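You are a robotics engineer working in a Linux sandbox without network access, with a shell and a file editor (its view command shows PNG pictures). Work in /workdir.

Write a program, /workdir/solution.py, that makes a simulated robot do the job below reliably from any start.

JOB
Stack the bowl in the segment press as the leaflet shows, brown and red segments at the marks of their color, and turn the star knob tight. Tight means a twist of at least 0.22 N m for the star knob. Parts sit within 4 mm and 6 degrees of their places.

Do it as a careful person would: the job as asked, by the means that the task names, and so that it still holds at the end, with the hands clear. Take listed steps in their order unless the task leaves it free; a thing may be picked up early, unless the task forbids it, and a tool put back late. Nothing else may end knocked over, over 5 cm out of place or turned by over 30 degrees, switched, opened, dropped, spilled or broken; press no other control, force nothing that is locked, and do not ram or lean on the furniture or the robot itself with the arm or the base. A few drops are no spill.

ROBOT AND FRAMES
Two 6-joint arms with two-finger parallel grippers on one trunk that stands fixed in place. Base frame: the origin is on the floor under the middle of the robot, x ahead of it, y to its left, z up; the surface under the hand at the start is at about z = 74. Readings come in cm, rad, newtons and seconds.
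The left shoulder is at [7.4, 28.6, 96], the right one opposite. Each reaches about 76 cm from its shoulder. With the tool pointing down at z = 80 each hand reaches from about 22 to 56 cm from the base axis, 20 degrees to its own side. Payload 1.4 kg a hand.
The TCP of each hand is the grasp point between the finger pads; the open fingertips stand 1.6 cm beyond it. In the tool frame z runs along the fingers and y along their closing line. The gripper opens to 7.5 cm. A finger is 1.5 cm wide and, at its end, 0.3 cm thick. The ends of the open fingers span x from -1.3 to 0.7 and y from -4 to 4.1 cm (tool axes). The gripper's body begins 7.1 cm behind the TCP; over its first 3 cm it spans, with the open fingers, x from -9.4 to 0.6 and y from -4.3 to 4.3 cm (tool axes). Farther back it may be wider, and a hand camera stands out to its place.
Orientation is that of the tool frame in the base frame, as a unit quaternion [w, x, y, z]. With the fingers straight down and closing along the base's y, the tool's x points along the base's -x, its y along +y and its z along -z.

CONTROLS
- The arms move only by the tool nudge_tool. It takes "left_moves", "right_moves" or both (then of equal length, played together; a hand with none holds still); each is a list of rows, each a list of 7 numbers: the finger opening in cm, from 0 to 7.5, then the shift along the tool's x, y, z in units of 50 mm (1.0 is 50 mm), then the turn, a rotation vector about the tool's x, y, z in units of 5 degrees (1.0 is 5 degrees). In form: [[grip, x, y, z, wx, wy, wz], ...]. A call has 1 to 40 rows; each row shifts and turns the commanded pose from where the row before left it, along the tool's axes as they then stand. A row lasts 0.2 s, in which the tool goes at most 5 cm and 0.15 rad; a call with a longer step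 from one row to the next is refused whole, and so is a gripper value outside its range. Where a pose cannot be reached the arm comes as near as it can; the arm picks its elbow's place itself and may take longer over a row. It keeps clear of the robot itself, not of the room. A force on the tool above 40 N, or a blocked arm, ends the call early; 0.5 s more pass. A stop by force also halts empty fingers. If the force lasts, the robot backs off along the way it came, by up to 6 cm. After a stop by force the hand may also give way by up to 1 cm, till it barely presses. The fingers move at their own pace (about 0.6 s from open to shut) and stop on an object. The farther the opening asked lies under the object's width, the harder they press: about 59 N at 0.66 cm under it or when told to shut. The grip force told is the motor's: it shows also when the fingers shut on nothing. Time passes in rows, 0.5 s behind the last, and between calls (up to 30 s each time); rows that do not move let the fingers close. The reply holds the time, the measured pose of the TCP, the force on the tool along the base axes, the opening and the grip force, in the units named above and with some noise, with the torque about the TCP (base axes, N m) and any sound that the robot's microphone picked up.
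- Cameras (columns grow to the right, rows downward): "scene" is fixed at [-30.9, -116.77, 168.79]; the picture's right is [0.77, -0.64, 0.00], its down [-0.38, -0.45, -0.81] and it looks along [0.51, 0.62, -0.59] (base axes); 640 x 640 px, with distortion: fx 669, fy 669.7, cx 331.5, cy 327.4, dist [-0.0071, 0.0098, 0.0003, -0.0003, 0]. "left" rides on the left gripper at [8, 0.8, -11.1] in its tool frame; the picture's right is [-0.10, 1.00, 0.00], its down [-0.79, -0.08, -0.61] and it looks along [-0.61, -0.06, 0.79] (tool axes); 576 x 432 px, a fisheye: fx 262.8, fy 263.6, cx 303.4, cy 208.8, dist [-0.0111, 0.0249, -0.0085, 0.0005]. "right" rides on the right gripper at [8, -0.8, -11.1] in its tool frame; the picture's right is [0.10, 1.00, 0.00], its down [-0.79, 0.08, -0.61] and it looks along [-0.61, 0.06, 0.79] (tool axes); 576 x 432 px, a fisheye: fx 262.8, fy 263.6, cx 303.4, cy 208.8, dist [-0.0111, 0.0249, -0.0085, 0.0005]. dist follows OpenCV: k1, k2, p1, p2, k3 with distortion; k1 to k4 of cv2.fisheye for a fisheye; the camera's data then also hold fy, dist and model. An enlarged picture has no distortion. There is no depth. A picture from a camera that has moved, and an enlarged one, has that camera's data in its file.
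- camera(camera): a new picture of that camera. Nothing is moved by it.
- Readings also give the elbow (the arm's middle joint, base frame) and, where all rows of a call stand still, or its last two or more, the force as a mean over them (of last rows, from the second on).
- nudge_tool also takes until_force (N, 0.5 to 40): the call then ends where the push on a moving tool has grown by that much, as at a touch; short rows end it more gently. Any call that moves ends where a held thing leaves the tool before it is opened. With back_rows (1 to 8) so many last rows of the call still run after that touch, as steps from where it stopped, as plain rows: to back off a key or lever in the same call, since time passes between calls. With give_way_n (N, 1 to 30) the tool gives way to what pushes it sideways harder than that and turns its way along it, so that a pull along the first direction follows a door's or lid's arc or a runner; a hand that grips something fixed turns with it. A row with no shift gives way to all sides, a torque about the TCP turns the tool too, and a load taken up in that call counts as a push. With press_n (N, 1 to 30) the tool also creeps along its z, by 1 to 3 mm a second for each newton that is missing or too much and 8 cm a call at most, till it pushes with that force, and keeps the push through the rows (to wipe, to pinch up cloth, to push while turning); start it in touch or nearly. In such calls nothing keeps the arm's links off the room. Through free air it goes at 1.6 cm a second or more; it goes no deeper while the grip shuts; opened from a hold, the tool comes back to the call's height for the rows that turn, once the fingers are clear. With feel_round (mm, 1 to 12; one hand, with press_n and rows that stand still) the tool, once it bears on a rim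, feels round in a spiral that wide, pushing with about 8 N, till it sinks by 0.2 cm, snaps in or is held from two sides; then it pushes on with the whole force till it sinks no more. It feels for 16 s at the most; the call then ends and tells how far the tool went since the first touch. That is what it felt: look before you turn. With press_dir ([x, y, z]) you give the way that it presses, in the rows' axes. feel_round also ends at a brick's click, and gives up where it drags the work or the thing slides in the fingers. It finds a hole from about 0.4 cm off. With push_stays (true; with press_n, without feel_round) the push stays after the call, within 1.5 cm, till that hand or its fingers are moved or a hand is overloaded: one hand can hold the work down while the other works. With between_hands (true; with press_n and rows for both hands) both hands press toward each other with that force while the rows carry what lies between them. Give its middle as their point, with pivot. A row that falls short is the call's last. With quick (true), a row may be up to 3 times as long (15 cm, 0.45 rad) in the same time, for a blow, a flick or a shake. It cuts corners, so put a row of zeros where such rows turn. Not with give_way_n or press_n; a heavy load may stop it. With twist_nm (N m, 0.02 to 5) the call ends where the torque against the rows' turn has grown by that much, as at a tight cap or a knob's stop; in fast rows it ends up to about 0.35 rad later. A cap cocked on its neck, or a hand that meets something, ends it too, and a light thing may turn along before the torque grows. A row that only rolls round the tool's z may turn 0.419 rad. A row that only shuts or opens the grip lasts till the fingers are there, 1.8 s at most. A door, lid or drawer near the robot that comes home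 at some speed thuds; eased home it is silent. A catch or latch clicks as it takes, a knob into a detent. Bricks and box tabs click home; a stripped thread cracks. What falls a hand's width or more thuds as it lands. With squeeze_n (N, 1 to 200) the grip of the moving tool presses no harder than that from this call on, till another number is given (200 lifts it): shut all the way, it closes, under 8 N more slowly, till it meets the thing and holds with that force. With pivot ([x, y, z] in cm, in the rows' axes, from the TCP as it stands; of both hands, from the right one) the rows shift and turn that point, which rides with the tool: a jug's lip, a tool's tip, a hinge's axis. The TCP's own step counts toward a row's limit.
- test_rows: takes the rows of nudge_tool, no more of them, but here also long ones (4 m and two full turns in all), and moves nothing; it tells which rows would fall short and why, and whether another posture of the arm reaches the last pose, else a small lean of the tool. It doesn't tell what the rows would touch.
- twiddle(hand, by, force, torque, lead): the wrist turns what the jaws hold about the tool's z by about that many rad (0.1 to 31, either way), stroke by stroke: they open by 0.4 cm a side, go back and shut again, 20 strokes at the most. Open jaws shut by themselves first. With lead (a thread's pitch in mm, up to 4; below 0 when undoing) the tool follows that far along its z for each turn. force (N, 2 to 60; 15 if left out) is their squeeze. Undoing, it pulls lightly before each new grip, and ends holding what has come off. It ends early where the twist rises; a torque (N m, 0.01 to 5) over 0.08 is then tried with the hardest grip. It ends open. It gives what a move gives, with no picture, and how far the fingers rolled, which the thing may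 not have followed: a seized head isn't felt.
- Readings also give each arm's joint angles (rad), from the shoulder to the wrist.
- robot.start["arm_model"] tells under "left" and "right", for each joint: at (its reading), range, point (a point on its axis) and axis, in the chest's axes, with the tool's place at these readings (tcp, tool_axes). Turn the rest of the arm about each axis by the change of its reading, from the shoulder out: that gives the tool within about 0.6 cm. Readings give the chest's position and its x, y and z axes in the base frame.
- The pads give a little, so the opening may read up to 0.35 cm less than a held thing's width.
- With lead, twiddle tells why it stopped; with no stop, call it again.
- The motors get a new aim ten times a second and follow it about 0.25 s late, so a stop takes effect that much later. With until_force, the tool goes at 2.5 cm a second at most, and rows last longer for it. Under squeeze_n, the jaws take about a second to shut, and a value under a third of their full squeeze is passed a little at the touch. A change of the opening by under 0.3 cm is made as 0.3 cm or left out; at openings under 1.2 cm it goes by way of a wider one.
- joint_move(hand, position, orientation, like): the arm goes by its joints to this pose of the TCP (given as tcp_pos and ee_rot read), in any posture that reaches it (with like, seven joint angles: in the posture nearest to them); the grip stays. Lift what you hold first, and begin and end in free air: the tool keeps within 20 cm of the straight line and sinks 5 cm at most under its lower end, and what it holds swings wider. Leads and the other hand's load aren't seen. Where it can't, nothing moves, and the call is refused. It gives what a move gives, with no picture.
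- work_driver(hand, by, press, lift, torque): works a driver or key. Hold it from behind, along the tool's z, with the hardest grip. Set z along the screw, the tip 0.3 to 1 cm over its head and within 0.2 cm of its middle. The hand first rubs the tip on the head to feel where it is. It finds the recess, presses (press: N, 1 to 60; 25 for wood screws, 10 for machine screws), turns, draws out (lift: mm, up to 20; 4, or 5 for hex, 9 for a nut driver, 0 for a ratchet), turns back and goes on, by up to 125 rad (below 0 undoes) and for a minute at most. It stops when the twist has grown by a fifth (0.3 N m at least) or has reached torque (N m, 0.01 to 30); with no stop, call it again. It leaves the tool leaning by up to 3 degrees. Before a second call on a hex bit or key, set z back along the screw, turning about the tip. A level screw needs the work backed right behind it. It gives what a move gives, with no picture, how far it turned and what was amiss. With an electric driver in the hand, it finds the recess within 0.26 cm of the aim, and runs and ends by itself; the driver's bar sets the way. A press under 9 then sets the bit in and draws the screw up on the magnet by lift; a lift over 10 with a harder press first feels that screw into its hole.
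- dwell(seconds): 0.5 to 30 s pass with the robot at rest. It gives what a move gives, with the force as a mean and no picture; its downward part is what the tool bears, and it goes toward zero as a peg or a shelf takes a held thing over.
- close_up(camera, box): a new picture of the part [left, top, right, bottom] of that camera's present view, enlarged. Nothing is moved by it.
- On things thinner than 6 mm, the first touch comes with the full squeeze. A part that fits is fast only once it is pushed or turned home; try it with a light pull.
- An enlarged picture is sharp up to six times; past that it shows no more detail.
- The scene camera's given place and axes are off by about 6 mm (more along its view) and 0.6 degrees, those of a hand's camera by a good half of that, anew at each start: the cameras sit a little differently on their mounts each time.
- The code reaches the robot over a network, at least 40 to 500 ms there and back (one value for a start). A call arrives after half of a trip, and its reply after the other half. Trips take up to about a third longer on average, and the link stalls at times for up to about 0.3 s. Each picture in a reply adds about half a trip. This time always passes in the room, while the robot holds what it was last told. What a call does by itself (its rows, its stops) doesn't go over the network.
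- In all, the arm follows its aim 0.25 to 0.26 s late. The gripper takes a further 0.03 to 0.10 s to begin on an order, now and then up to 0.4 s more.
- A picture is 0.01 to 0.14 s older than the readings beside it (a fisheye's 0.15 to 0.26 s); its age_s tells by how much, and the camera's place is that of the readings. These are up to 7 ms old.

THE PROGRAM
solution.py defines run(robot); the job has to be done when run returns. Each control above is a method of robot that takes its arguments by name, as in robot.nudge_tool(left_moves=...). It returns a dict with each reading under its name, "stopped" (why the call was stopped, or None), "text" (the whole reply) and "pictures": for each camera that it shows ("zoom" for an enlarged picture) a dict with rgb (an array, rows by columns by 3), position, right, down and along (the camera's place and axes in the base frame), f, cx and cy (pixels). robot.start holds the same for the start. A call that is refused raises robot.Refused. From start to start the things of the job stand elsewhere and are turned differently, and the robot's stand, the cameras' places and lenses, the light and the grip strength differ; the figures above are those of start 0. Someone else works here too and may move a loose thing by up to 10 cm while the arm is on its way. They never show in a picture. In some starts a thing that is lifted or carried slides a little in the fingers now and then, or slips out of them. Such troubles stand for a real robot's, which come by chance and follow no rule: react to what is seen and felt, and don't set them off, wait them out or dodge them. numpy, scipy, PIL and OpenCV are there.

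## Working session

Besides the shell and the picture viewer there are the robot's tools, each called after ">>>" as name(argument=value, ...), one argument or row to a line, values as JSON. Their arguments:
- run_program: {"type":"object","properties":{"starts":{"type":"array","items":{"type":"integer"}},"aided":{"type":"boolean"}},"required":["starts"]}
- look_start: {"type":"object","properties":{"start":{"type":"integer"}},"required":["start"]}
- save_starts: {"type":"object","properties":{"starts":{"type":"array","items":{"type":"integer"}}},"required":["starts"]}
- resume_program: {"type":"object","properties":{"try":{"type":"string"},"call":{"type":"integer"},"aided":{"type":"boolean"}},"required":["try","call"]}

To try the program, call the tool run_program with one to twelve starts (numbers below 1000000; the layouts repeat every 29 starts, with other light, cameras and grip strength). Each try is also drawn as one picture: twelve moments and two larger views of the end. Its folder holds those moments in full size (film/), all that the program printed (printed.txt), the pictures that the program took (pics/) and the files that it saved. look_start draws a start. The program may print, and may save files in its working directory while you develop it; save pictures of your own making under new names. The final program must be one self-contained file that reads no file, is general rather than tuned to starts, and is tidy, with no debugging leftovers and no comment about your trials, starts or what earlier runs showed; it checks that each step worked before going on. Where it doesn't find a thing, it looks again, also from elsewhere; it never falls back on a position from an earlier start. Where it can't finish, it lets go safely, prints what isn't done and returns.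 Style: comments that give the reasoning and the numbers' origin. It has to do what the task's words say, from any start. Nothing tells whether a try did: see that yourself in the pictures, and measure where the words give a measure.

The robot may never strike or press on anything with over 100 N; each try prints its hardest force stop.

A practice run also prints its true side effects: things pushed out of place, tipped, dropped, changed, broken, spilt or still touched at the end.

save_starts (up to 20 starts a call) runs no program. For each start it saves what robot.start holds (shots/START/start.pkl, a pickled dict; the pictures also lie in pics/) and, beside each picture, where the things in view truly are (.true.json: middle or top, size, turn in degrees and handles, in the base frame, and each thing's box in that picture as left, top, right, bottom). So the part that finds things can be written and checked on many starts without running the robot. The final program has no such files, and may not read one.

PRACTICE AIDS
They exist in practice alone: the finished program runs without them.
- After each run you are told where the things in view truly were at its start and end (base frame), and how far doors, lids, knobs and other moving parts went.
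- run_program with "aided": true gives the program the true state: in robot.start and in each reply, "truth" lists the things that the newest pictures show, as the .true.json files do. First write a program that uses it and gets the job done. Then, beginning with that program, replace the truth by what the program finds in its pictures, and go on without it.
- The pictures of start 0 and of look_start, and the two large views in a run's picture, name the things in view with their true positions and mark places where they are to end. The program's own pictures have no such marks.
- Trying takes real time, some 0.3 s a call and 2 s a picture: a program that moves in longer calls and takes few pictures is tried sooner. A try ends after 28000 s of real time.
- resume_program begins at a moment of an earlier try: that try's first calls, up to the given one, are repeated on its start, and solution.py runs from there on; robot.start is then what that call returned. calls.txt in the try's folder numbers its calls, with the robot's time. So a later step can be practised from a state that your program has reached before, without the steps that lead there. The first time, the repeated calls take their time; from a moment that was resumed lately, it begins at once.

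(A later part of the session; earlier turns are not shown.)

```bash
cd /workdir/dev; cat offline.py; cat src/55_room*; tail -40 ../runs/036_start315/trace.txt; python3 show.py 36_315 2 500 217 218 219 220
```

```text
"""job,L=world('13_9',call): a Job with the state saved at (or before) that call; getview(run,n) for its pictures"""
from show import *
globals().update(G)
class Fake:
    Refused=Exception
    def __init__(s,start): s.start=start
def say(*a): pass
G['say']=say; G['MM']=[10,10,10,57,57,57]; G['notefit']=lambda *a,**k:None
def states(run): return sorted(int(os.path.basename(p)[6:-4]) for p in glob.glob(rundir(run)+'/state_*.pkl'))
def world(run,call=10**9):
    c=max(s for s in states(run) if s<=call); d=pickle.load(open(f'{rundir(run)}/state_{c}.pkl','rb'))
    job=Job(Fake(pickle.load(open(rundir(run)+'/start.pkl','rb')))); room=job.room; seats=[s for step in job.steps for s in step]
    for a,s in zip(job.arms,d['arms']): a.__dict__.update(s)
    job.gauge.state[:]=d['gauge'][0]; job.gauge.covariance=d['gauge'][1]; room.press=d['press']
    room.ground=g=Ground.__new__(Ground); g.__dict__.update(d['ground']); g.field=Solids(g.field); g.solids=Solids(g.solids)
    for s in d['things']:
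        t=Thing(KINDS[s['kind']],None); t.__dict__.update({k:v for k,v in s.items() if k not in('kind','at')}); room.things.append(t)
        for i in s['at']:
            if len(seats)>i and seats[i].kind is t.kind: seats[i].thing=t
    return job
def tilt_of(T): return round(float(np.degrees(np.arccos(min(1,abs(T[2,2]))))))
def closeup(v,kind,T,label,r=None):
    s=v.towards(T[:3,3],r or 1.6*kind.radius,100/(r or 1.6*kind.radius)); im=overlay(s,[(kind.shape,T,(0,255,0))],1,.7); cv2.putText(im,label,(3,14),0,.45,(255,255,0),1); return im
# ---------------------------------------------------------------------------------------------
# What stands where, and ways through it.
# ---------------------------------------------------------------------------------------------
FIXED = np.eye(4)
HOVER = 4.5  # from this much higher, the hand's camera sees a part past the fingertips
TABLE_TOP = Solids([box(-20, 130, -130, 130, TABLE - 10, TABLE)])
# The shelf that carries the arms, the mast behind it, and the two turrets.
TRUNK = Solids([box(-8, 16.4, -44, 44, 78, 85.8), box(-10, 1, -6, 6, 85, 180),
                *(prism_corners(regular(6.5, 8), 85, 101) + [6, y, 0] for y in (-30, 30))])
# Until the table has been seen, the hands keep above the press's rod and before the leaflet.
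UNSEEN = Solids([box(16, 130, -130, 130, TABLE, 92.5), box(60, 130, -130, 130, 92, 102)])
# Behind the board stand a tray and the leaflet, which leans back by 22 degrees.
BEHIND = Solids([[[x, y, z] for y in (-60, 60) for x, z in ((-0.3, 2.5), (8.5, 26), (40, 26), (40, 2.5))]])


class Thing:
    """A part and where it was last seen. One that sits in the press has a seat, its pose on the press."""

    def __init__(self, kind, T):
        self.kind, self.pose, self.seat = kind, T, None
        self.lost, self.hunted, self.failures = T is None, False, 0
        self.spurned = []  # the tool's poses in attempts to pick it up from where it lies

    @property
    def body(self):
        return self.kind.solids, self.pose


def raised(arm, q, height):
    T = arm.tool_at(q)
    return q if T[2, 3] > height else arm.nearest(shift(Z * (height - T[2, 3])) @ T, q)


def over(arm, start, goal, free):
    """The lowest way that goes up, across and down, if there is one."""
    if free(start, goal):
        return [goal]
    for height in (85, 88, 92, 96, 100, 105):
        up, down = raised(arm, start, height), raised(arm, goal, height)
        for way in ([up, goal], [down, goal], [up, down, goal]):
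            if all(free(a, b) for a, b in zip([start] + way, way)):
                return way
    return None


def around(arm, start, goal, free):
    """A way found by growing a tree of short legs from each end until the two see each other."""
    random, trees = np.random.default_rng(0), [[[start]], [[goal]]]
    for attempt in range(240):
        tree, opposite = trees[attempt % 2], trees[1 - attempt % 2]
        way = tree[random.integers(len(tree))]
        q = way[-1] + random.normal(size=6) * [0.2, 0.15, 0.2, 0.3, 0.2, 0.5] * random.uniform(0.3, 1.5)
        q = raised(arm, q, arm.tool_at(way[-1])[2, 3])
        if arm.leeway(q) > 0.04 and free(way[-1], q):
            tree.append(way + [q])
            nearest = min(opposite, key=lambda other_way: norm(other_way[-1] - q))
            if free(q, nearest[-1]):
                first, second = (nearest, tree[-1]) if attempt % 2 else (tree[-1], nearest)
                return first[1:] + second[::-1]
    return None


class Room:
    def __init__(self, arms):
        self.arms, self.things, self.press, self.ground = arms, [], None, None

    def move_press(self, T):
        self.press = T
        for thing in self.things:
            if thing.seat is not None:
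                thing.pose = T @ thing.seat

    def stack(self):
        """The press and the parts that are fixed in it, as one shape."""
        return PRESS.joined([(t.kind.shape, t.seat) for t in self.things if t.seat is not None and t.kind is not KNOB])

    def bodies(self, but=None):
        for arm in self.arms:
            if arm.load:
                arm.load.thing.pose = arm.tool @ inverse(arm.load.grip)
        return [(PRESS.solids, self.press)] + [t.body for t in self.things if t is not but and not t.lost]

    def lift(self, thing):
        """How far a part is raised before it is carried off; one that may be round the rod has to clear it."""
        over_rod = BOARD + ROD_TOP + 1.2 - thing.pose[2, 3] + thing.kind.drop(thing.pose)
        return max(HOVER, over_rod) if norm((thing.pose - self.press)[:2, 3]) < 0.7 * thing.kind.radius else HOVER

    def obstacles(self, but=None):
        if self.ground is None:
            return [(TRUNK, FIXED), (UNSEEN, FIXED)]
        ground = self.ground
        # A part that lies behind the board shows that there is room for it.
        back = 0 if but is None else carry(inverse(ground.pose), but.pose[:3, 3])[0] + 3
        behind = ground.pose @ shift(X * max(ground.half[0], back))
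        return [(ground.solids, ground.pose), *self.bodies(but), (TABLE_TOP, FIXED), (TRUNK, FIXED), (BEHIND, behind)]

    def clearance(self, arm, q, opening, obstacles, most, held=None, enough=-np.inf, guard=0.6):
        """The least distance of the arm, and of what it holds, from the obstacles; it stops under enough."""
        tool, balls, gripper = arm.tool_at(q), arm.chain.balls(q) + arm.errors[6:9], hand(opening, arm.side)
        movers = [(gripper, tool)] + ([(held.thing.kind.solids, tool @ inverse(held.grip))] if held else [])
        for solids, T in obstacles:
            if solids.radius > 9:
                most = min(most, solids.distance(carry(inverse(T), balls)).min() - 4.5)
            for mover in movers:
                most = apart((solids, T), mover, most)
            if most < enough:
                return most
        # The robot keeps the commanded pose 0.6 cm from its body, and that pose leads the read one by the joints' lag.
        return min(most, apart((TRUNK, FIXED), (gripper, arm.chain.forward(q - arm.errors[:6])), most + 2) - guard)

    def route(self, arm, goal):
        """A list of joint angles that ends with the goal, or None, and whether there is room to go fast.

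        The arm cuts corners by about 1 cm, and things are known to 1 cm. So it keeps 2.2 cm away where it can,
        and gains distance as it leaves a tight place; along the press's rod it cannot.
        """
        held, start = arm.load, arm.joints
        opening = arm.opening if held else max(arm.opening, arm.grip)
        obstacles = self.obstacles(held and held.thing) + [(hand(arm.other.opening, arm.other.side), arm.other.tool)]
        ends = [(arm.tool_at(q)[:3, 3], self.clearance(arm, q, opening, obstacles, 2.2, held)) for q in (start, goal)]

        def free(a, b, margin, gain, loss):
            count = int(np.abs(b - a) @ [50, 50, 45, 25, 20, 13] / 2.5) + 2
            for t in sorted(np.linspace(0, 1, count), key=lambda t: (7.7 * t + 0.15) % 1):
                q = a + t * (b - a)
                place = arm.tool_at(q)[:3, 3]
                need = min(margin, *(least * (1 - loss) - 0.15 + gain * norm(place - end) for end, least in ends))
                if self.clearance(arm, q, opening, obstacles, margin, held, need) < need:
                    return False
            return True

        roomy, narrow, tight = (functools.partial(free, margin=margin, gain=gain, loss=loss)
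                                for margin, gain, loss in ((2.2, 0.2, 0), (2.2, 0.05, 0.25), (1.0, 0.02, 0.6)))
        for finder, test in ((over, roomy), (over, narrow), (around, roomy), (around, narrow), (over, tight),
                             (around, tight)):
            way = finder(arm, start, goal, test)
            if way:
                return way, test is roomy
        return None, False

    def free_spots(self, thing, count=14):
        """Places on the board, spread out, at which a part can be put down."""
        ground, radius = self.ground, thing.kind.radius
        spots = carry(ground.pose, [[x, y, 0] for x in np.arange(-18, 18, 1.5) for y in np.arange(-42, 42, 1.5)])
        room = np.minimum(PRESS.solids.distance(carry(inverse(self.press), spots + Z)), 2 - ground.outside(spots))
        for solids, T in self.bodies(thing)[1:]:
            room = np.minimum(room, np.linalg.norm((spots - T[:3, 3])[:, :2], axis=1) - 0.9 * solids.radius)
        room -= radius
        reach = np.sort([np.linalg.norm((spots - arm.foot)[:, :2], axis=1) for arm in self.arms], 0)
        # Roomy places that both arms reach come first.
        merit = np.minimum(room, 4.5) - 0.1 * np.maximum(reach[1] - 45, 0) - 0.2 * np.maximum(reach[0] - 42, 0)
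        merit[(room < 1.2) | (ground.outside(spots) > -0.6 * radius - 1.5)] = -np.inf
        chosen = []
        while len(chosen) < count and merit.max() > -np.inf:
            chosen.append(spots[merit.argmax()])
            merit[np.linalg.norm(spots - chosen[-1], axis=1) < 6] = -np.inf
        return chosen
 847.7 z194   step [ 0.5  0.3 -4.6  0.5 -0.6 -0. ] [-2.3  0.1  3.5]
 848.8 z194   step [ 0.5  0.6 -4.3  0.6 -0.8 -0. ] [-4.8 -1.   6.1]
 848.8 z195   stall [-0.2  0.  -3.9  0.4 -0.7 -0.1]
 853.5 z196   step [ 0.1 -0.6 -4.1  0.4 -0.6  0.4] [-5.2 -2.   3.6]
 853.5 z197   stall [-0.1 -0.2 -3.8  0.4 -0.6  0.4]
 858.1 z198   step [ 0.  -0.6 -4.   0.5 -0.5  0.7] [-4.9 -2.1  3.8]
 858.1 z199   stall [-0.   0.3 -3.8  0.6 -0.6  0.7]
 862.6 z200   step [ 0.2 -0.2 -4.2  0.7 -0.8  0.8] [-5.2 -3.   3.1]
 862.6 z201   stall [ 0.   0.4 -3.8  0.7 -0.7  0.9]
 862.6 z202 down [ 0.   0.4 -3.8  0.7 -0.7  0.9]
 864.9 z202   sink [ 0.5  0.6 -2.3 -0.1  0.2  0.5] [6.3 2.7 0.7] 49.6
 866.3 z202   sink [ 0.7  0.2 -2.4  0.1  0.1  0.4] [-2.5 -2.8  3.3] 50.0
 866.3 z203 seat [ 0.1  0.8 -2.6  0.1  0.2  0.5] [-2.5 -2.8  3.3]
 869.6 z204 LEFT walnut ring [-0.7  0.9 -1.   0.2 -0.1  0.2] 0.88 424
 869.6 z204 PLAN [call 564] maple ring [ 40.9 -55.3  76.4] t1 lean 9 pinch 0 right -> seat 0 effort 0 lean 10 cost 11 cpu 81 wall 1083
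 877.6 z205    refit TARGET maple ring [ 40.9 -55.3  76.4] 0.8 [ 2.2 -0.3  1.8 -0.9 -0.2 -0.1]
 886.9 z206    held 0.83 355 [-2.5 -0.1 -0.1  0.  -0.  -1.7] open 2.39
 895.5 z209 gate [ 0.9  0.4 -9.3  0.  -0.1 -0.2]
 896.8 z210 gate [-0.7 -0.4 -6.6 -0.  -0.  -0.1]
 898.2 z211 gate [ 1.4  0.9 -1.5  0.4 -0.7 -0.1]
 899.5 z212 gate [-0.9 -0.5 -1.   0.2 -0.2 -0.1]
 900.9 z212   step [ 1.2  0.4 -8.9  0.7 -1.1 -0. ] [-1.6  0.1  2.2]
 902.3 z212   step [ 0.9  0.8 -1.5  0.2 -0.2 -0.1] [0.7 1.8 2.4]
 904.3 z212   step [ 1.3  0.6 -0.8  0.3 -0.4  0.2] [-1.   0.3  4. ]
 904.3 z213   stall [ 0.6  0.5 -0.7  0.1 -0.3  0.1]
 904.3 z214 down [ 0.6  0.5 -0.3  0.1 -0.3  0.2]
 904.3 z215 seat [ 0.6  0.5 -0.7  0.1 -0.3  0.2] [-1.   0.3  4. ]
 908.0 z216 LEFT maple ring [ 1.   0.3 -1.2  0.  -0.  -0.1] 0.88 406
 925.2 z217    refit TARGET padauk ring [ 63.4 -60.   75.9] 0.1 [ 23.2  -3.1  11.9  -7.8 -12.  -11.1]
 925.2 z217 HOOK False False None
 925.2 z217 REVIEW padauk ring
 936.7 z218    refit TARGET padauk ring [ 66.5 -68.3  75.4] 0.82 [-1.5  0.6  0.5 -0.4 -0.1 -0.4]
 936.7 z218    level right 3.57 3.32
 936.7 z218 REVIEW padauk ring
 956.3 z219    refit TARGET padauk ring [ 66.3 -68.3  75.4] 0.89 [ 2.   1.  -0.7  0.2  0.   0.6]
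 956.3 z219    level right 2.86 2.71
 956.3 z219 REVIEW padauk ring
 969.1 z220    refit TARGET padauk ring [ 66.5 -68.2  75.3] 0.85 [-1.7  1.6  0.6  0.  -0.1  0. ]
 969.1 z220    level right 3.37 3.19
 987.9 z220 END cpu 129.14 wall 1218.53
```

View /tmp/a.png

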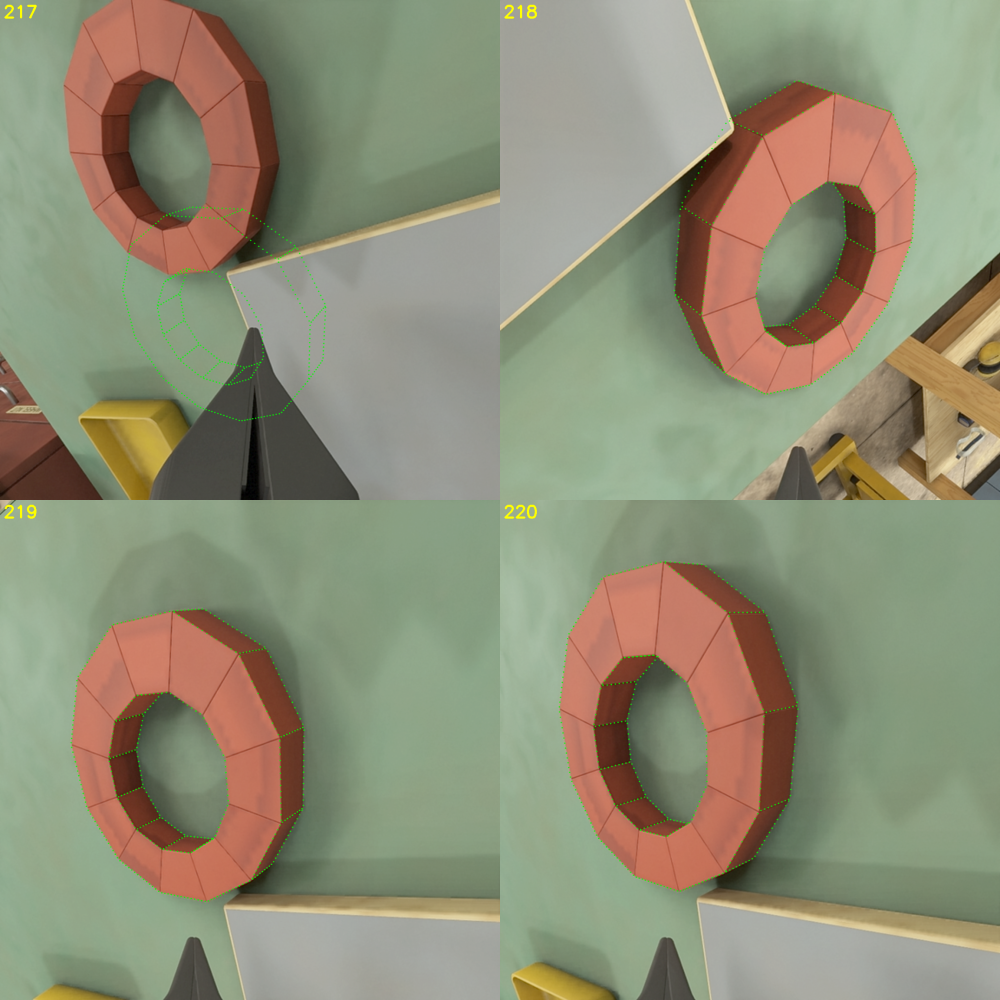

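```bash
cd /workdir/dev; cat src/70_sight*; ls ../runs/036_start315; grep " map" ../runs/036_start315/trace.txt; ls ../shots/25 ../shots/25/pics
```

```text
# ---------------------------------------------------------------------------------------------
# Keeping track of the press and the parts with the hands' cameras.
# ---------------------------------------------------------------------------------------------
DOWN = np.diag([-1.0, 1, -1])  # fingers straight down, camera toward the robot


class Stuck(Exception):
    """The job cannot go on."""


class Lookout:
    def __init__(self, robot):
        self.arms = left, right = [Arm(robot, side) for side in ("left", "right")]
        left.other, right.other = right, left
        self.room, self.gauge = Room(self.arms), Gauge(self.arms)
        self.random = np.random.default_rng(0)

    def overhead(self, arm, bearing):
        """Joint angles from which the camera sees a third of the table; bearing counts outward."""
        bearing *= np.sign(arm.foot[1])
        R = turn(Z * bearing) @ turn(-Y * 12 * DEG) @ DOWN
        return arm.joints_for(pose(R, arm.foot * [1, 1, 0] + polar(16, bearing, 113) - R @ arm.mount[:3, 3]))

    def travel(self, arm, goal, pace=0.7):
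        """Go to joint angles by a clear way, with the other arm parked. Returns whether the arm got there."""
        for mover, q in ((arm.other, self.overhead(arm.other, 55 * DEG)), (arm, goal)):
            if mover is arm or np.abs(mover.joints - q).max() > 0.2:
                self.leave_rod(mover)
                way, roomy = self.room.route(mover, q)
                if way is None or mover.follow(way, pace if roomy else 0.4):
                    return False
        return True

    def leave_rod(self, arm):
        """Fingers that stand close by the rod first rise along it; they would catch it as they open or swing."""
        if self.room.ground is not None:
            tip = carry(inverse(self.room.press) @ arm.tool, Z * TIP)
            if norm(tip[:2]) < 6.5 and tip[2] < ROD_TOP + 1:
                arm.glide(shift(Z * (ROD_TOP + 2 - tip[2])) @ arm.tool, 0.45, still=0, free=False)

    def vantages(self, arm, point, distance):
        """Joint angles from which the camera sees a point from about that far, the best first."""
        count, random = 3000, self.random
        toward = np.arctan2(*(point - arm.foot)[1::-1])
        sights = np.array([polar(np.sin(slant), way, -np.cos(slant)) for slant, way in zip(
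            random.uniform(0, 62 * DEG, count), toward + random.normal(0, 0.6, count))])
        ranges = distance * random.uniform(0.85, 1.9, count)
        seen = arm.mount[:3, :3] @ unit([0, -0.5, 1])  # the point is to show well clear of the fingers
        tools = np.tile(np.eye(4), (count, 1, 1))
        for T, sight, roll, far in zip(tools, sights, random.uniform(-2, 2, count), ranges):
            R = turn(Z * (toward + roll)) @ DOWN
            T[:3, :3] = turn_onto(R @ seen, sight) @ R
            T[:3, 3] = point - far * sight - T[:3, :3] @ arm.mount[:3, 3]
        joints = arm.joints_for(tools)
        costs = 3 * np.abs(ranges / distance - 1) + 1.5 * (1 + sights[:, 2]) + 0.2 * np.abs(joints[:, 5])
        obstacles = self.room.obstacles(arm.load and arm.load.thing)
        for number in np.argsort(np.where(arm.leeway(joints) > 0.12, costs, np.inf)):
            if arm.leeway(joints[number]) > 0.12 and \
                    self.room.clearance(arm, joints[number], 3, obstacles, 3.5, arm.load, 3.5) >= 3.5:
                yield joints[number]

    def visit(self, arm, point, distance, count):
        """Take the arm to several vantages that differ from each other, pausing at each."""
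        visited = []
        for q in self.vantages(arm, point, distance):
            if all(norm((q - old) * [3, 2, 2, 1.5, 2, 1]) > 1.3 for old in visited) and self.travel(arm, q):
                visited.append(q)
                yield
                if len(visited) == count:
                    return

    def tiles(self, arm):
        """Six pictures that cover what the arm can see of the table, each with the readings it was taken at."""
        views = []
        for bearing in (45, 0, -45):
            if self.travel(arm, self.overhead(arm, bearing * DEG), pace=1):
                views += [arm.window([left, -1.0], [left + 1.2, 0.2]) for left in (-1.15, -0.05)]
        return views

    def prepare(self):
        """Raise the hands, find the press, calibrate both arms on it, and map the board."""
        room = self.room
        for arm in self.arms:
            if arm.tool[2, 3] < 98:
                arm.glide(shift(Z * (98 - arm.tool[2, 3])) @ arm.tool, 0.5)
        views = []
        for arm in self.arms:
            arm.set_grip(3.5)
            if self.travel(arm, self.overhead(arm, -20 * DEG)):
                for _ in range(3):
                    if arm.find_mount() or not self.travel(arm, arm.joints + [0.15, 0, 0, 0, 0, 0]):
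                        break
            arm.grip = 0.0  # shut fingers hide the least
            views += self.tiles(arm)
        self.locate_press(views)
        self.gauge.pin()
        for view in views:
            view.pose = view.arm.camera_at(*view.readings)
        room.ground = Ground(views, room.press[:3, 3])
        for arm in self.arms:
            arm.grey[:] = room.ground.grey([view for view in views if view.arm is arm])
        room.ground.trim(views)
        for kind, count in STOCK.items():
            fits = discover(views, kind, room.bodies(), room.ground)[:count]
            room.things += [Thing(kind, fit.pose) for fit in fits]
            room.things += [Thing(kind, None) for _ in range(count - len(fits))]

    def locate_press(self, views):
        """Try the likeliest places of the press from close by.

        Until the arms are calibrated, views from different postures disagree by up to 15 cm; so each pair of
        tiles makes its own guess.
        """
        guesses = [guess_press(pair, [42, 0], 55) for pair in zip(views[::2], views[1::2])]
        for score, guess in sorted(guesses, key=lambda entry: -entry[0]):
            if score > 0.3:
                self.room.press = guess
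                self.gauge.forget_press(guess)
                near, far = sorted(self.arms, key=lambda arm: norm(arm.foot - guess[:3, 3]))
                if self.study_press(near, 4):
                    self.study_press(far, 4)
                    return
        raise Stuck("the press was not found")

    def study_press(self, arm, count):
        """Look at the whole press from several sides, widely at first. Returns whether it was seen."""
        room, seen = self.room, 0
        for _ in self.visit(arm, room.press[:3, 3] + 3 * Z, 33, count + 3):
            centre, reach = room.press[:3, 3], 6 if seen else 14
            view = arm.look([centre + 17 * Z] + [centre + polar(9 + reach, angle) for angle in POCKETS[::3]])
            if arm.load:
                view.blind |= view.silhouette(arm.load.thing.kind.solids, arm.tool @ inverse(arm.load.grip))
            if any(thing.seat is not None for thing in room.things):
                fit = follow_press(view, room.stack(), room.press, reach)
            else:
                fit = find_press(view, centre, reach)
            if fit.match > 0.5:
                self.gauge.update(arm, view, fit)
                room.move_press(self.gauge.press)
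                seen += 1
            if seen == count:
                break
        return seen > 0

    def seek_press(self):
        """Find the press again, which may have been moved; an empty hand sees more of it."""
        arms = sorted(self.arms, key=lambda arm: (bool(arm.load), norm(arm.foot - self.room.press[:3, 3])))
        if not any(self.study_press(arm, 2) for arm in arms):
            raise Stuck("the press was lost from sight")

    def see_press(self, arm, view, held=None):
        """The press's pose in a picture taken close over it, or None.

        Its own edges are the surer guide. Where little of them shows, those of the parts in it are added.
        """
        room, spread = self.room, [0.6, 0.6, 0.6, 0.012, 0.012, 0.03]
        for stacked in (False, True):
            shape = room.stack() if stacked else PRESS
            hiders = [t.body for t in room.things if (t is held or not t.lost)
                      and not (stacked and t.seat is not None and t.kind is not KNOB)]
            fit = fit_edges(view, shape, room.press, spread, 12, hiders)
            if fit.match < 0.6 and fit.count:
                others = [fit_edges(view, shape, T, spread, 12, hiders)
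                          for T in slide_onto_edges(view, shape, room.press, 2, hiders)]
                fit = max([fit] + others, key=lambda fit: fit.match)
            if fit.match > 0.45 and fit.count > 170:
                self.gauge.update(arm, view, fit)
                room.move_press(self.gauge.press)
                return fit.pose
        return None

    def see_held(self, view, plan, doubt):
        """Take the grip from a picture. The pads square the part, but it may slide and turn between them.

        Close over the press, marks and shadows pass for the part's edges. So a new grip is believed only if it
        fits better by doubt than the known one does.
        """
        arm, kind = plan.arm, plan.thing.kind
        guess, pads, R = arm.tool @ inverse(plan.grip), arm.tool @ shift(Z * (TIP - 0.6)), arm.tool[:3, :3]
        mix = np.block([[R, np.cross(R.T, (guess - pads)[:3, 3]).T], [np.zeros((3, 3)), R]])
        square = 0.15 if plan.pinch.cost >= (2 if kind is KNOB else 6) else 0.04
        spread = mix @ np.diag(np.square([0.4, 0.15, 0.4, square, 0.2, square])) @ mix.T
        # The fingers hide only what lies behind them, and the part is partly before them.
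        hiders = [(Solids(finger_solids(arm.opening + 0.1)), arm.tool),
                  *in_line(view, guess[:3, 3], kind.radius, self.room.bodies(plan.thing))]
        view.blind, blind = np.zeros_like(view.blind), view.blind
        best = kept = fit_edges(view, kind.shape, guess, [0.015] * 3 + [0.004] * 3, 3, hiders)
        if kept.match + doubt < 0.85:
            best = fit_edges(view, kind.shape, guess, spread, 12, hiders)
        if max(best.match, kept.match + doubt) < 0.65:
            turned = [pads @ spin(Y * angle * DEG) @ inverse(pads) @ guess for angle in range(-45, 46, 3)]
            steps = square_grid(min(0.6 * kind.radius, 3), 0.15) @ R.T[::2]
            others = [fit_edges(view, kind.shape, T, spread, 12, hiders)
                      for T in sweep(view, kind.shape, turned, steps, hiders, 5)]
            best = max([best] + others, key=lambda other: other.match + 0.04 * (other is best))
        view.blind = blind
        if best.match <= max(kept.match + doubt, 0.35):
            best, kept.pose = kept, guess
        plan.thing.pose = kind.like(best.pose, guess)
        plan.grip = inverse(plan.thing.pose) @ arm.tool
        return best

    def sits(self, view, press, thing, seat):
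        """A fit of a part at its seat, and its step from there.

        It is taken to lie flat, within the seat's play of about 1 mm, unless standing on a rim with one side
        explains the picture far better; marks and shadows alone let a free fit gain up to 0.2.
        """
        kind = thing.kind
        T, others = kind.like(press @ seat.pose, thing.pose), self.room.bodies(thing)
        spread = [0.08, 0.08, 0.03 + 0.1 * (seat.gate > 2.5 or kind in RINGS), 0.01, 0.01, 0.03]
        flat, tilt = fit_edges(view, kind.shape, T, spread, 6, others), 0.55 / kind.radius
        cocked = [fit_edges(view, kind.shape, nudged(T, np.r_[0.4 * Z, polar(tilt, way)]),
                            [0.25] * 3 + [0.6 * tilt] * 2 + [0.08], 8, others) for way in POCKETS[::3]]
        fit = max([flat] + cocked, key=lambda fit: fit.match + 0.24 * (fit is flat))
        return fit, gap(fit.pose, kind.like(T, fit.pose))

    def see_knob(self, arm, thing):
        """Find how the knob is turned and how far it has gone down the rod. Returns whether it was seen."""
        view = arm.look_round()
        press = self.see_press(arm, view)
        press = self.room.press if press is None else press
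        fit = max((fit_edges(view, KNOB.shape, press @ pose(turn(Z * yaw), Z * (ROD_TOP + up)),
                             [0.05, 0.05, 0.4, 0.02, 0.02, 0.3], 10)
                   for yaw in np.arange(0, 60, 15) * DEG for up in (0.3, 0.7, 1.2)), key=lambda fit: fit.match)
        if fit.match > 0.45:
            thing.seat = inverse(press) @ fit.pose
            thing.pose = self.room.press @ thing.seat
        return fit.match > 0.45

    def refit(self, view, thing, careful):
        """Fit a resting thing near its last pose, and failing that in any pose."""
        kind, room, point = thing.kind, self.room, thing.pose[:3, 3]

        def leans(fit):
            return kind.nearest_rest(fit.pose)[1] > 0.1

        fit = search(view, kind, point, 1.8, room.bodies(thing), room.ground, [thing.pose])
        if fit.score < (0.75 if careful else 0.55) or careful and leans(fit):
            other = search(view, kind, point, 2.5, room.bodies(thing), room.ground)
            fit = other if other.score - 0.08 * leans(other) > fit.score - 0.08 * leans(fit) + 0.03 else fit
        return fit

    def observe(self, arm, view, target=None, held=None):
        """Bring the loose things near the hand up to date, and find those that are not where they were."""
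        room = self.room
        near = [t for t in room.things if t.seat is None and not t.lost and t is not held
                and norm(t.pose[:3, 3] - arm.tool[:3, 3]) < 14 + t.kind.radius]
        for thing in sorted(near, key=lambda t: t is not target):
            shape, hiders = thing.kind.shape, in_line(view, thing.pose[:3, 3], thing.kind.radius, room.bodies(thing))
            whole = len(shape.visible(carry(inverse(thing.pose), view.eye)))
            if thing is target or len(Outline(view, shape, thing.pose, hiders, 9999)) > 0.8 * whole:
                fit = self.refit(view, thing, thing is target)
                thing.lost = fit.score < 0.45
                if thing is target and fit.score > 0.65 and room.ground.bears(thing.kind, fit.pose):
                    self.gauge.level(arm, view, fit, room.ground.level(fit.pose[:3, 3]) + thing.kind.drop(fit.pose))
                    room.move_press(self.gauge.press)
                if fit.score > 0.65 or (thing is target and not thing.lost):
                    thing.pose = thing.kind.like(fit.pose, thing.pose)
        self.recover([view])

    def recover(self, views, anywhere=False):
        """Give what the views show besides the known things to the lost ones."""
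        for kind in STOCK:
            lost = [t for t in self.room.things if t.lost and t.kind is kind]
            if lost:
                for fit in discover(views, kind, self.room.bodies(), self.room.ground, 0.6, anywhere)[:len(lost)]:
                    thing = min(lost, key=lambda t: np.inf if t.pose is None else norm((t.pose - fit.pose)[:3, 3]))
                    thing.pose, thing.lost, thing.hunted = fit.pose, False, False
                    lost.remove(thing)

    def nearest_arm(self, point):
        arm = min(self.arms, key=lambda arm: norm(arm.foot - point))
        arm.grip = 0.0  # shut fingers hide the least
        return arm

    def review(self, thing):
        """Look at a thing from close by."""
        arm = self.nearest_arm(thing.pose[:3, 3])
        for _ in self.visit(arm, thing.pose[:3, 3], 19, 1):
            self.observe(arm, arm.look_at(thing.pose[:3, 3], thing.kind.radius + 6), thing)

    def comb(self, thing, point, count):
        """Look for a lost thing round a point, from so many sides. Returns whether it was found."""
        arm = self.nearest_arm(point)
        for _ in self.visit(arm, point, 30, count):
            view = arm.look_at(point, 15)
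            for anywhere in (False, norm(point - self.room.press[:3, 3]) < 22):
                self.recover([view], anywhere)
            if not thing.lost:
                return True
        return False

    def hunt(self, thing, thorough):
        """Look for a lost thing round its last place, then over the whole table: from high up, or piece by piece."""
        if thing.pose is not None and self.comb(thing, np.r_[thing.pose[:2, 3], BOARD], 3):
            return
        if thorough:
            spots = [[x, y, 0] for y in range(-42, 43, 21) for x in (-14, 10)]
            any(self.comb(thing, spot, 1) for spot in carry(self.room.ground.pose, spots))
        for arm in self.arms:
            if thing.lost:
                arm.grip = 0.0
                views = self.tiles(arm)
                for anywhere in (False, True):
                    self.recover(views, anywhere)
calls.txt
film
film.png
log.pkl
pics
printed.txt
solution.py
start.pkl
state_104.pkl
state_136.pkl
state_154.pkl
state_191.pkl
state_208.pkl
state_236.pkl
state_254.pkl
state_283.pkl
state_317.pkl
state_354.pkl
state_385.pkl
state_411.pkl
state_437.pkl
state_453.pkl
state_46.pkl
state_480.pkl
state_520.pkl
state_564.pkl
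state_595.pkl
state_75.pkl
trace.txt
  84.3 z21 map wr[ 33 -40]t1 mr[ 41 -55]t1 pr[ 63 -60]t15 ss[53  1]t0 bd[ 51 -35]t0 ms[37  3]t0 ms[40 -4]t0 ms[33 -4]t1 ms[32  3]t0 ms[23  2]t1 ms[26 -6]t1 ws[32  9]t0 ws[39 10]t0 ws[25 10]t1 ps[35 23]t0 ps[39 16]t1 ps[20 19]t89 sk[ 26 -65]t4 ww[ 26 -53]t0
 478.1 z103 PLAN [call 283] maple segment [40.  -4.5 76.2] t0 lean 0 pinch 0 right -> seat 30 effort 0 lean 0 cost 10 cpu 64 wall 654
 486.1 z104    refit TARGET maple segment [40.  -4.5 76.2] 0.98 [-2.2  4.1  5.6 -0.1 -0.2  0.1]
 518.2 z117 LEFT maple segment [ 0.5  0.  -0.   0.   0.   0.6] 0.88 91
 518.2 z117 PLAN [call 317] maple segment [32.5 -4.3 76.8] t1 lean 1 pinch 0 right -> seat -150 effort 0 lean 0 cost 10 cpu 66 wall 698
 526.4 z118    refit TARGET maple segment [32.5 -4.3 76.8] 0.97 [-1.1  0.5  1.3  0.4  0.1  0.1]
 572.9 z131 LEFT maple segment [-0.4 -0.6 -0.   0.1  0.  -0.2] 0.89 98
 572.9 z131 PLAN [call 354] maple segment [36.8  2.9 76.8] t1 lean 1 pinch 0 right -> seat -90 effort 0 lean 0 cost 10 cpu 68 wall 755
 586.1 z132    refit TARGET maple segment [36.8  2.9 76.8] 0.96 [-0.7  1.3  2.7  0.3 -0.3  0. ]
 619.5 z142 LEFT maple segment [ 0.  -0.2 -0.  -0.   0.1  0.4] 0.92 93
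 619.5 z142 PLAN [call 385] maple segment [23.4  1.9 77. ] t1 lean 1 pinch 0 right -> seat -30 effort 0 lean 0 cost 10 cpu 70 wall 795
 627.4 z143    refit TARGET maple segment [23.4  1.9 77. ] 0.88 [ 2.9  0.2  0.4 -0.  -0.4 -0.3]
 653.7 z152 LEFT maple segment [ 0.3 -0.1 -0.  -0.1 -0.   0.3] 0.88 95
 653.7 z152 PLAN [call 411] maple segment [32.3  2.7 77. ] t1 lean 9 pinch 0 left -> seat 90 effort 0 lean 10 cost 10 cpu 72 wall 828
 666.1 z153    refit TARGET maple segment [32.3  2.7 77. ] 0.96 [ 3.  -5.2 -4.8 -1.  -0.4 -0.3]
 690.2 z162 LEFT maple segment [-0.2  0.3  0.   0.  -0.1 -0.8] 0.89 93
 690.2 z162 PLAN [call 437] maple segment [25.3 -5.7 76.9] t1 lean 1 pinch 0 left -> [27.7 -1.4] t0 effort 1 lean 0 cost 21 cpu 74 wall 867
 696.1 z163    refit TARGET maple segment [25.3 -5.7 76.9] 0.88 [ 2.8 -2.3 -2.4 -0.4 -0.2 -0.3]
 717.2 z166    refit TARGET maple segment [27.5 -1.5 76.6] 0.96 [ 2.5  1.9  1.4 -0.2  0.2  0.1]
 717.2 z166 PLAN [call 453] maple segment [27.7 -1.3 76.7] t0 lean 0 pinch 0 right -> seat 150 effort 0 lean 0 cost 10 cpu 74 wall 890
 731.0 z167    refit TARGET maple segment [27.7 -1.3 76.7] 0.96 [-2.3  4.2  2.5  1.3 -0.3  0.4]
 755.2 z175 LEFT maple segment [-0.5  0.6 -0.1 -0.2  0.1  0.4] 0.92 91
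 869.6 z204 PLAN [call 564] maple ring [ 40.9 -55.3  76.4] t1 lean 9 pinch 0 right -> seat 0 effort 0 lean 10 cost 11 cpu 81 wall 1083
 877.6 z205    refit TARGET maple ring [ 40.9 -55.3  76.4] 0.8 [ 2.2 -0.3  1.8 -0.9 -0.2 -0.1]
 908.0 z216 LEFT maple ring [ 1.   0.3 -1.2  0.  -0.  -0.1] 0.88 406
../shots/25:
pics
start.pkl

../shots/25/pics:
000_left.json
000_left.png
000_left.true.json
000_right.json
000_right.png
000_right.true.json
000_scene.json
000_scene.png
000_scene.true.json
```

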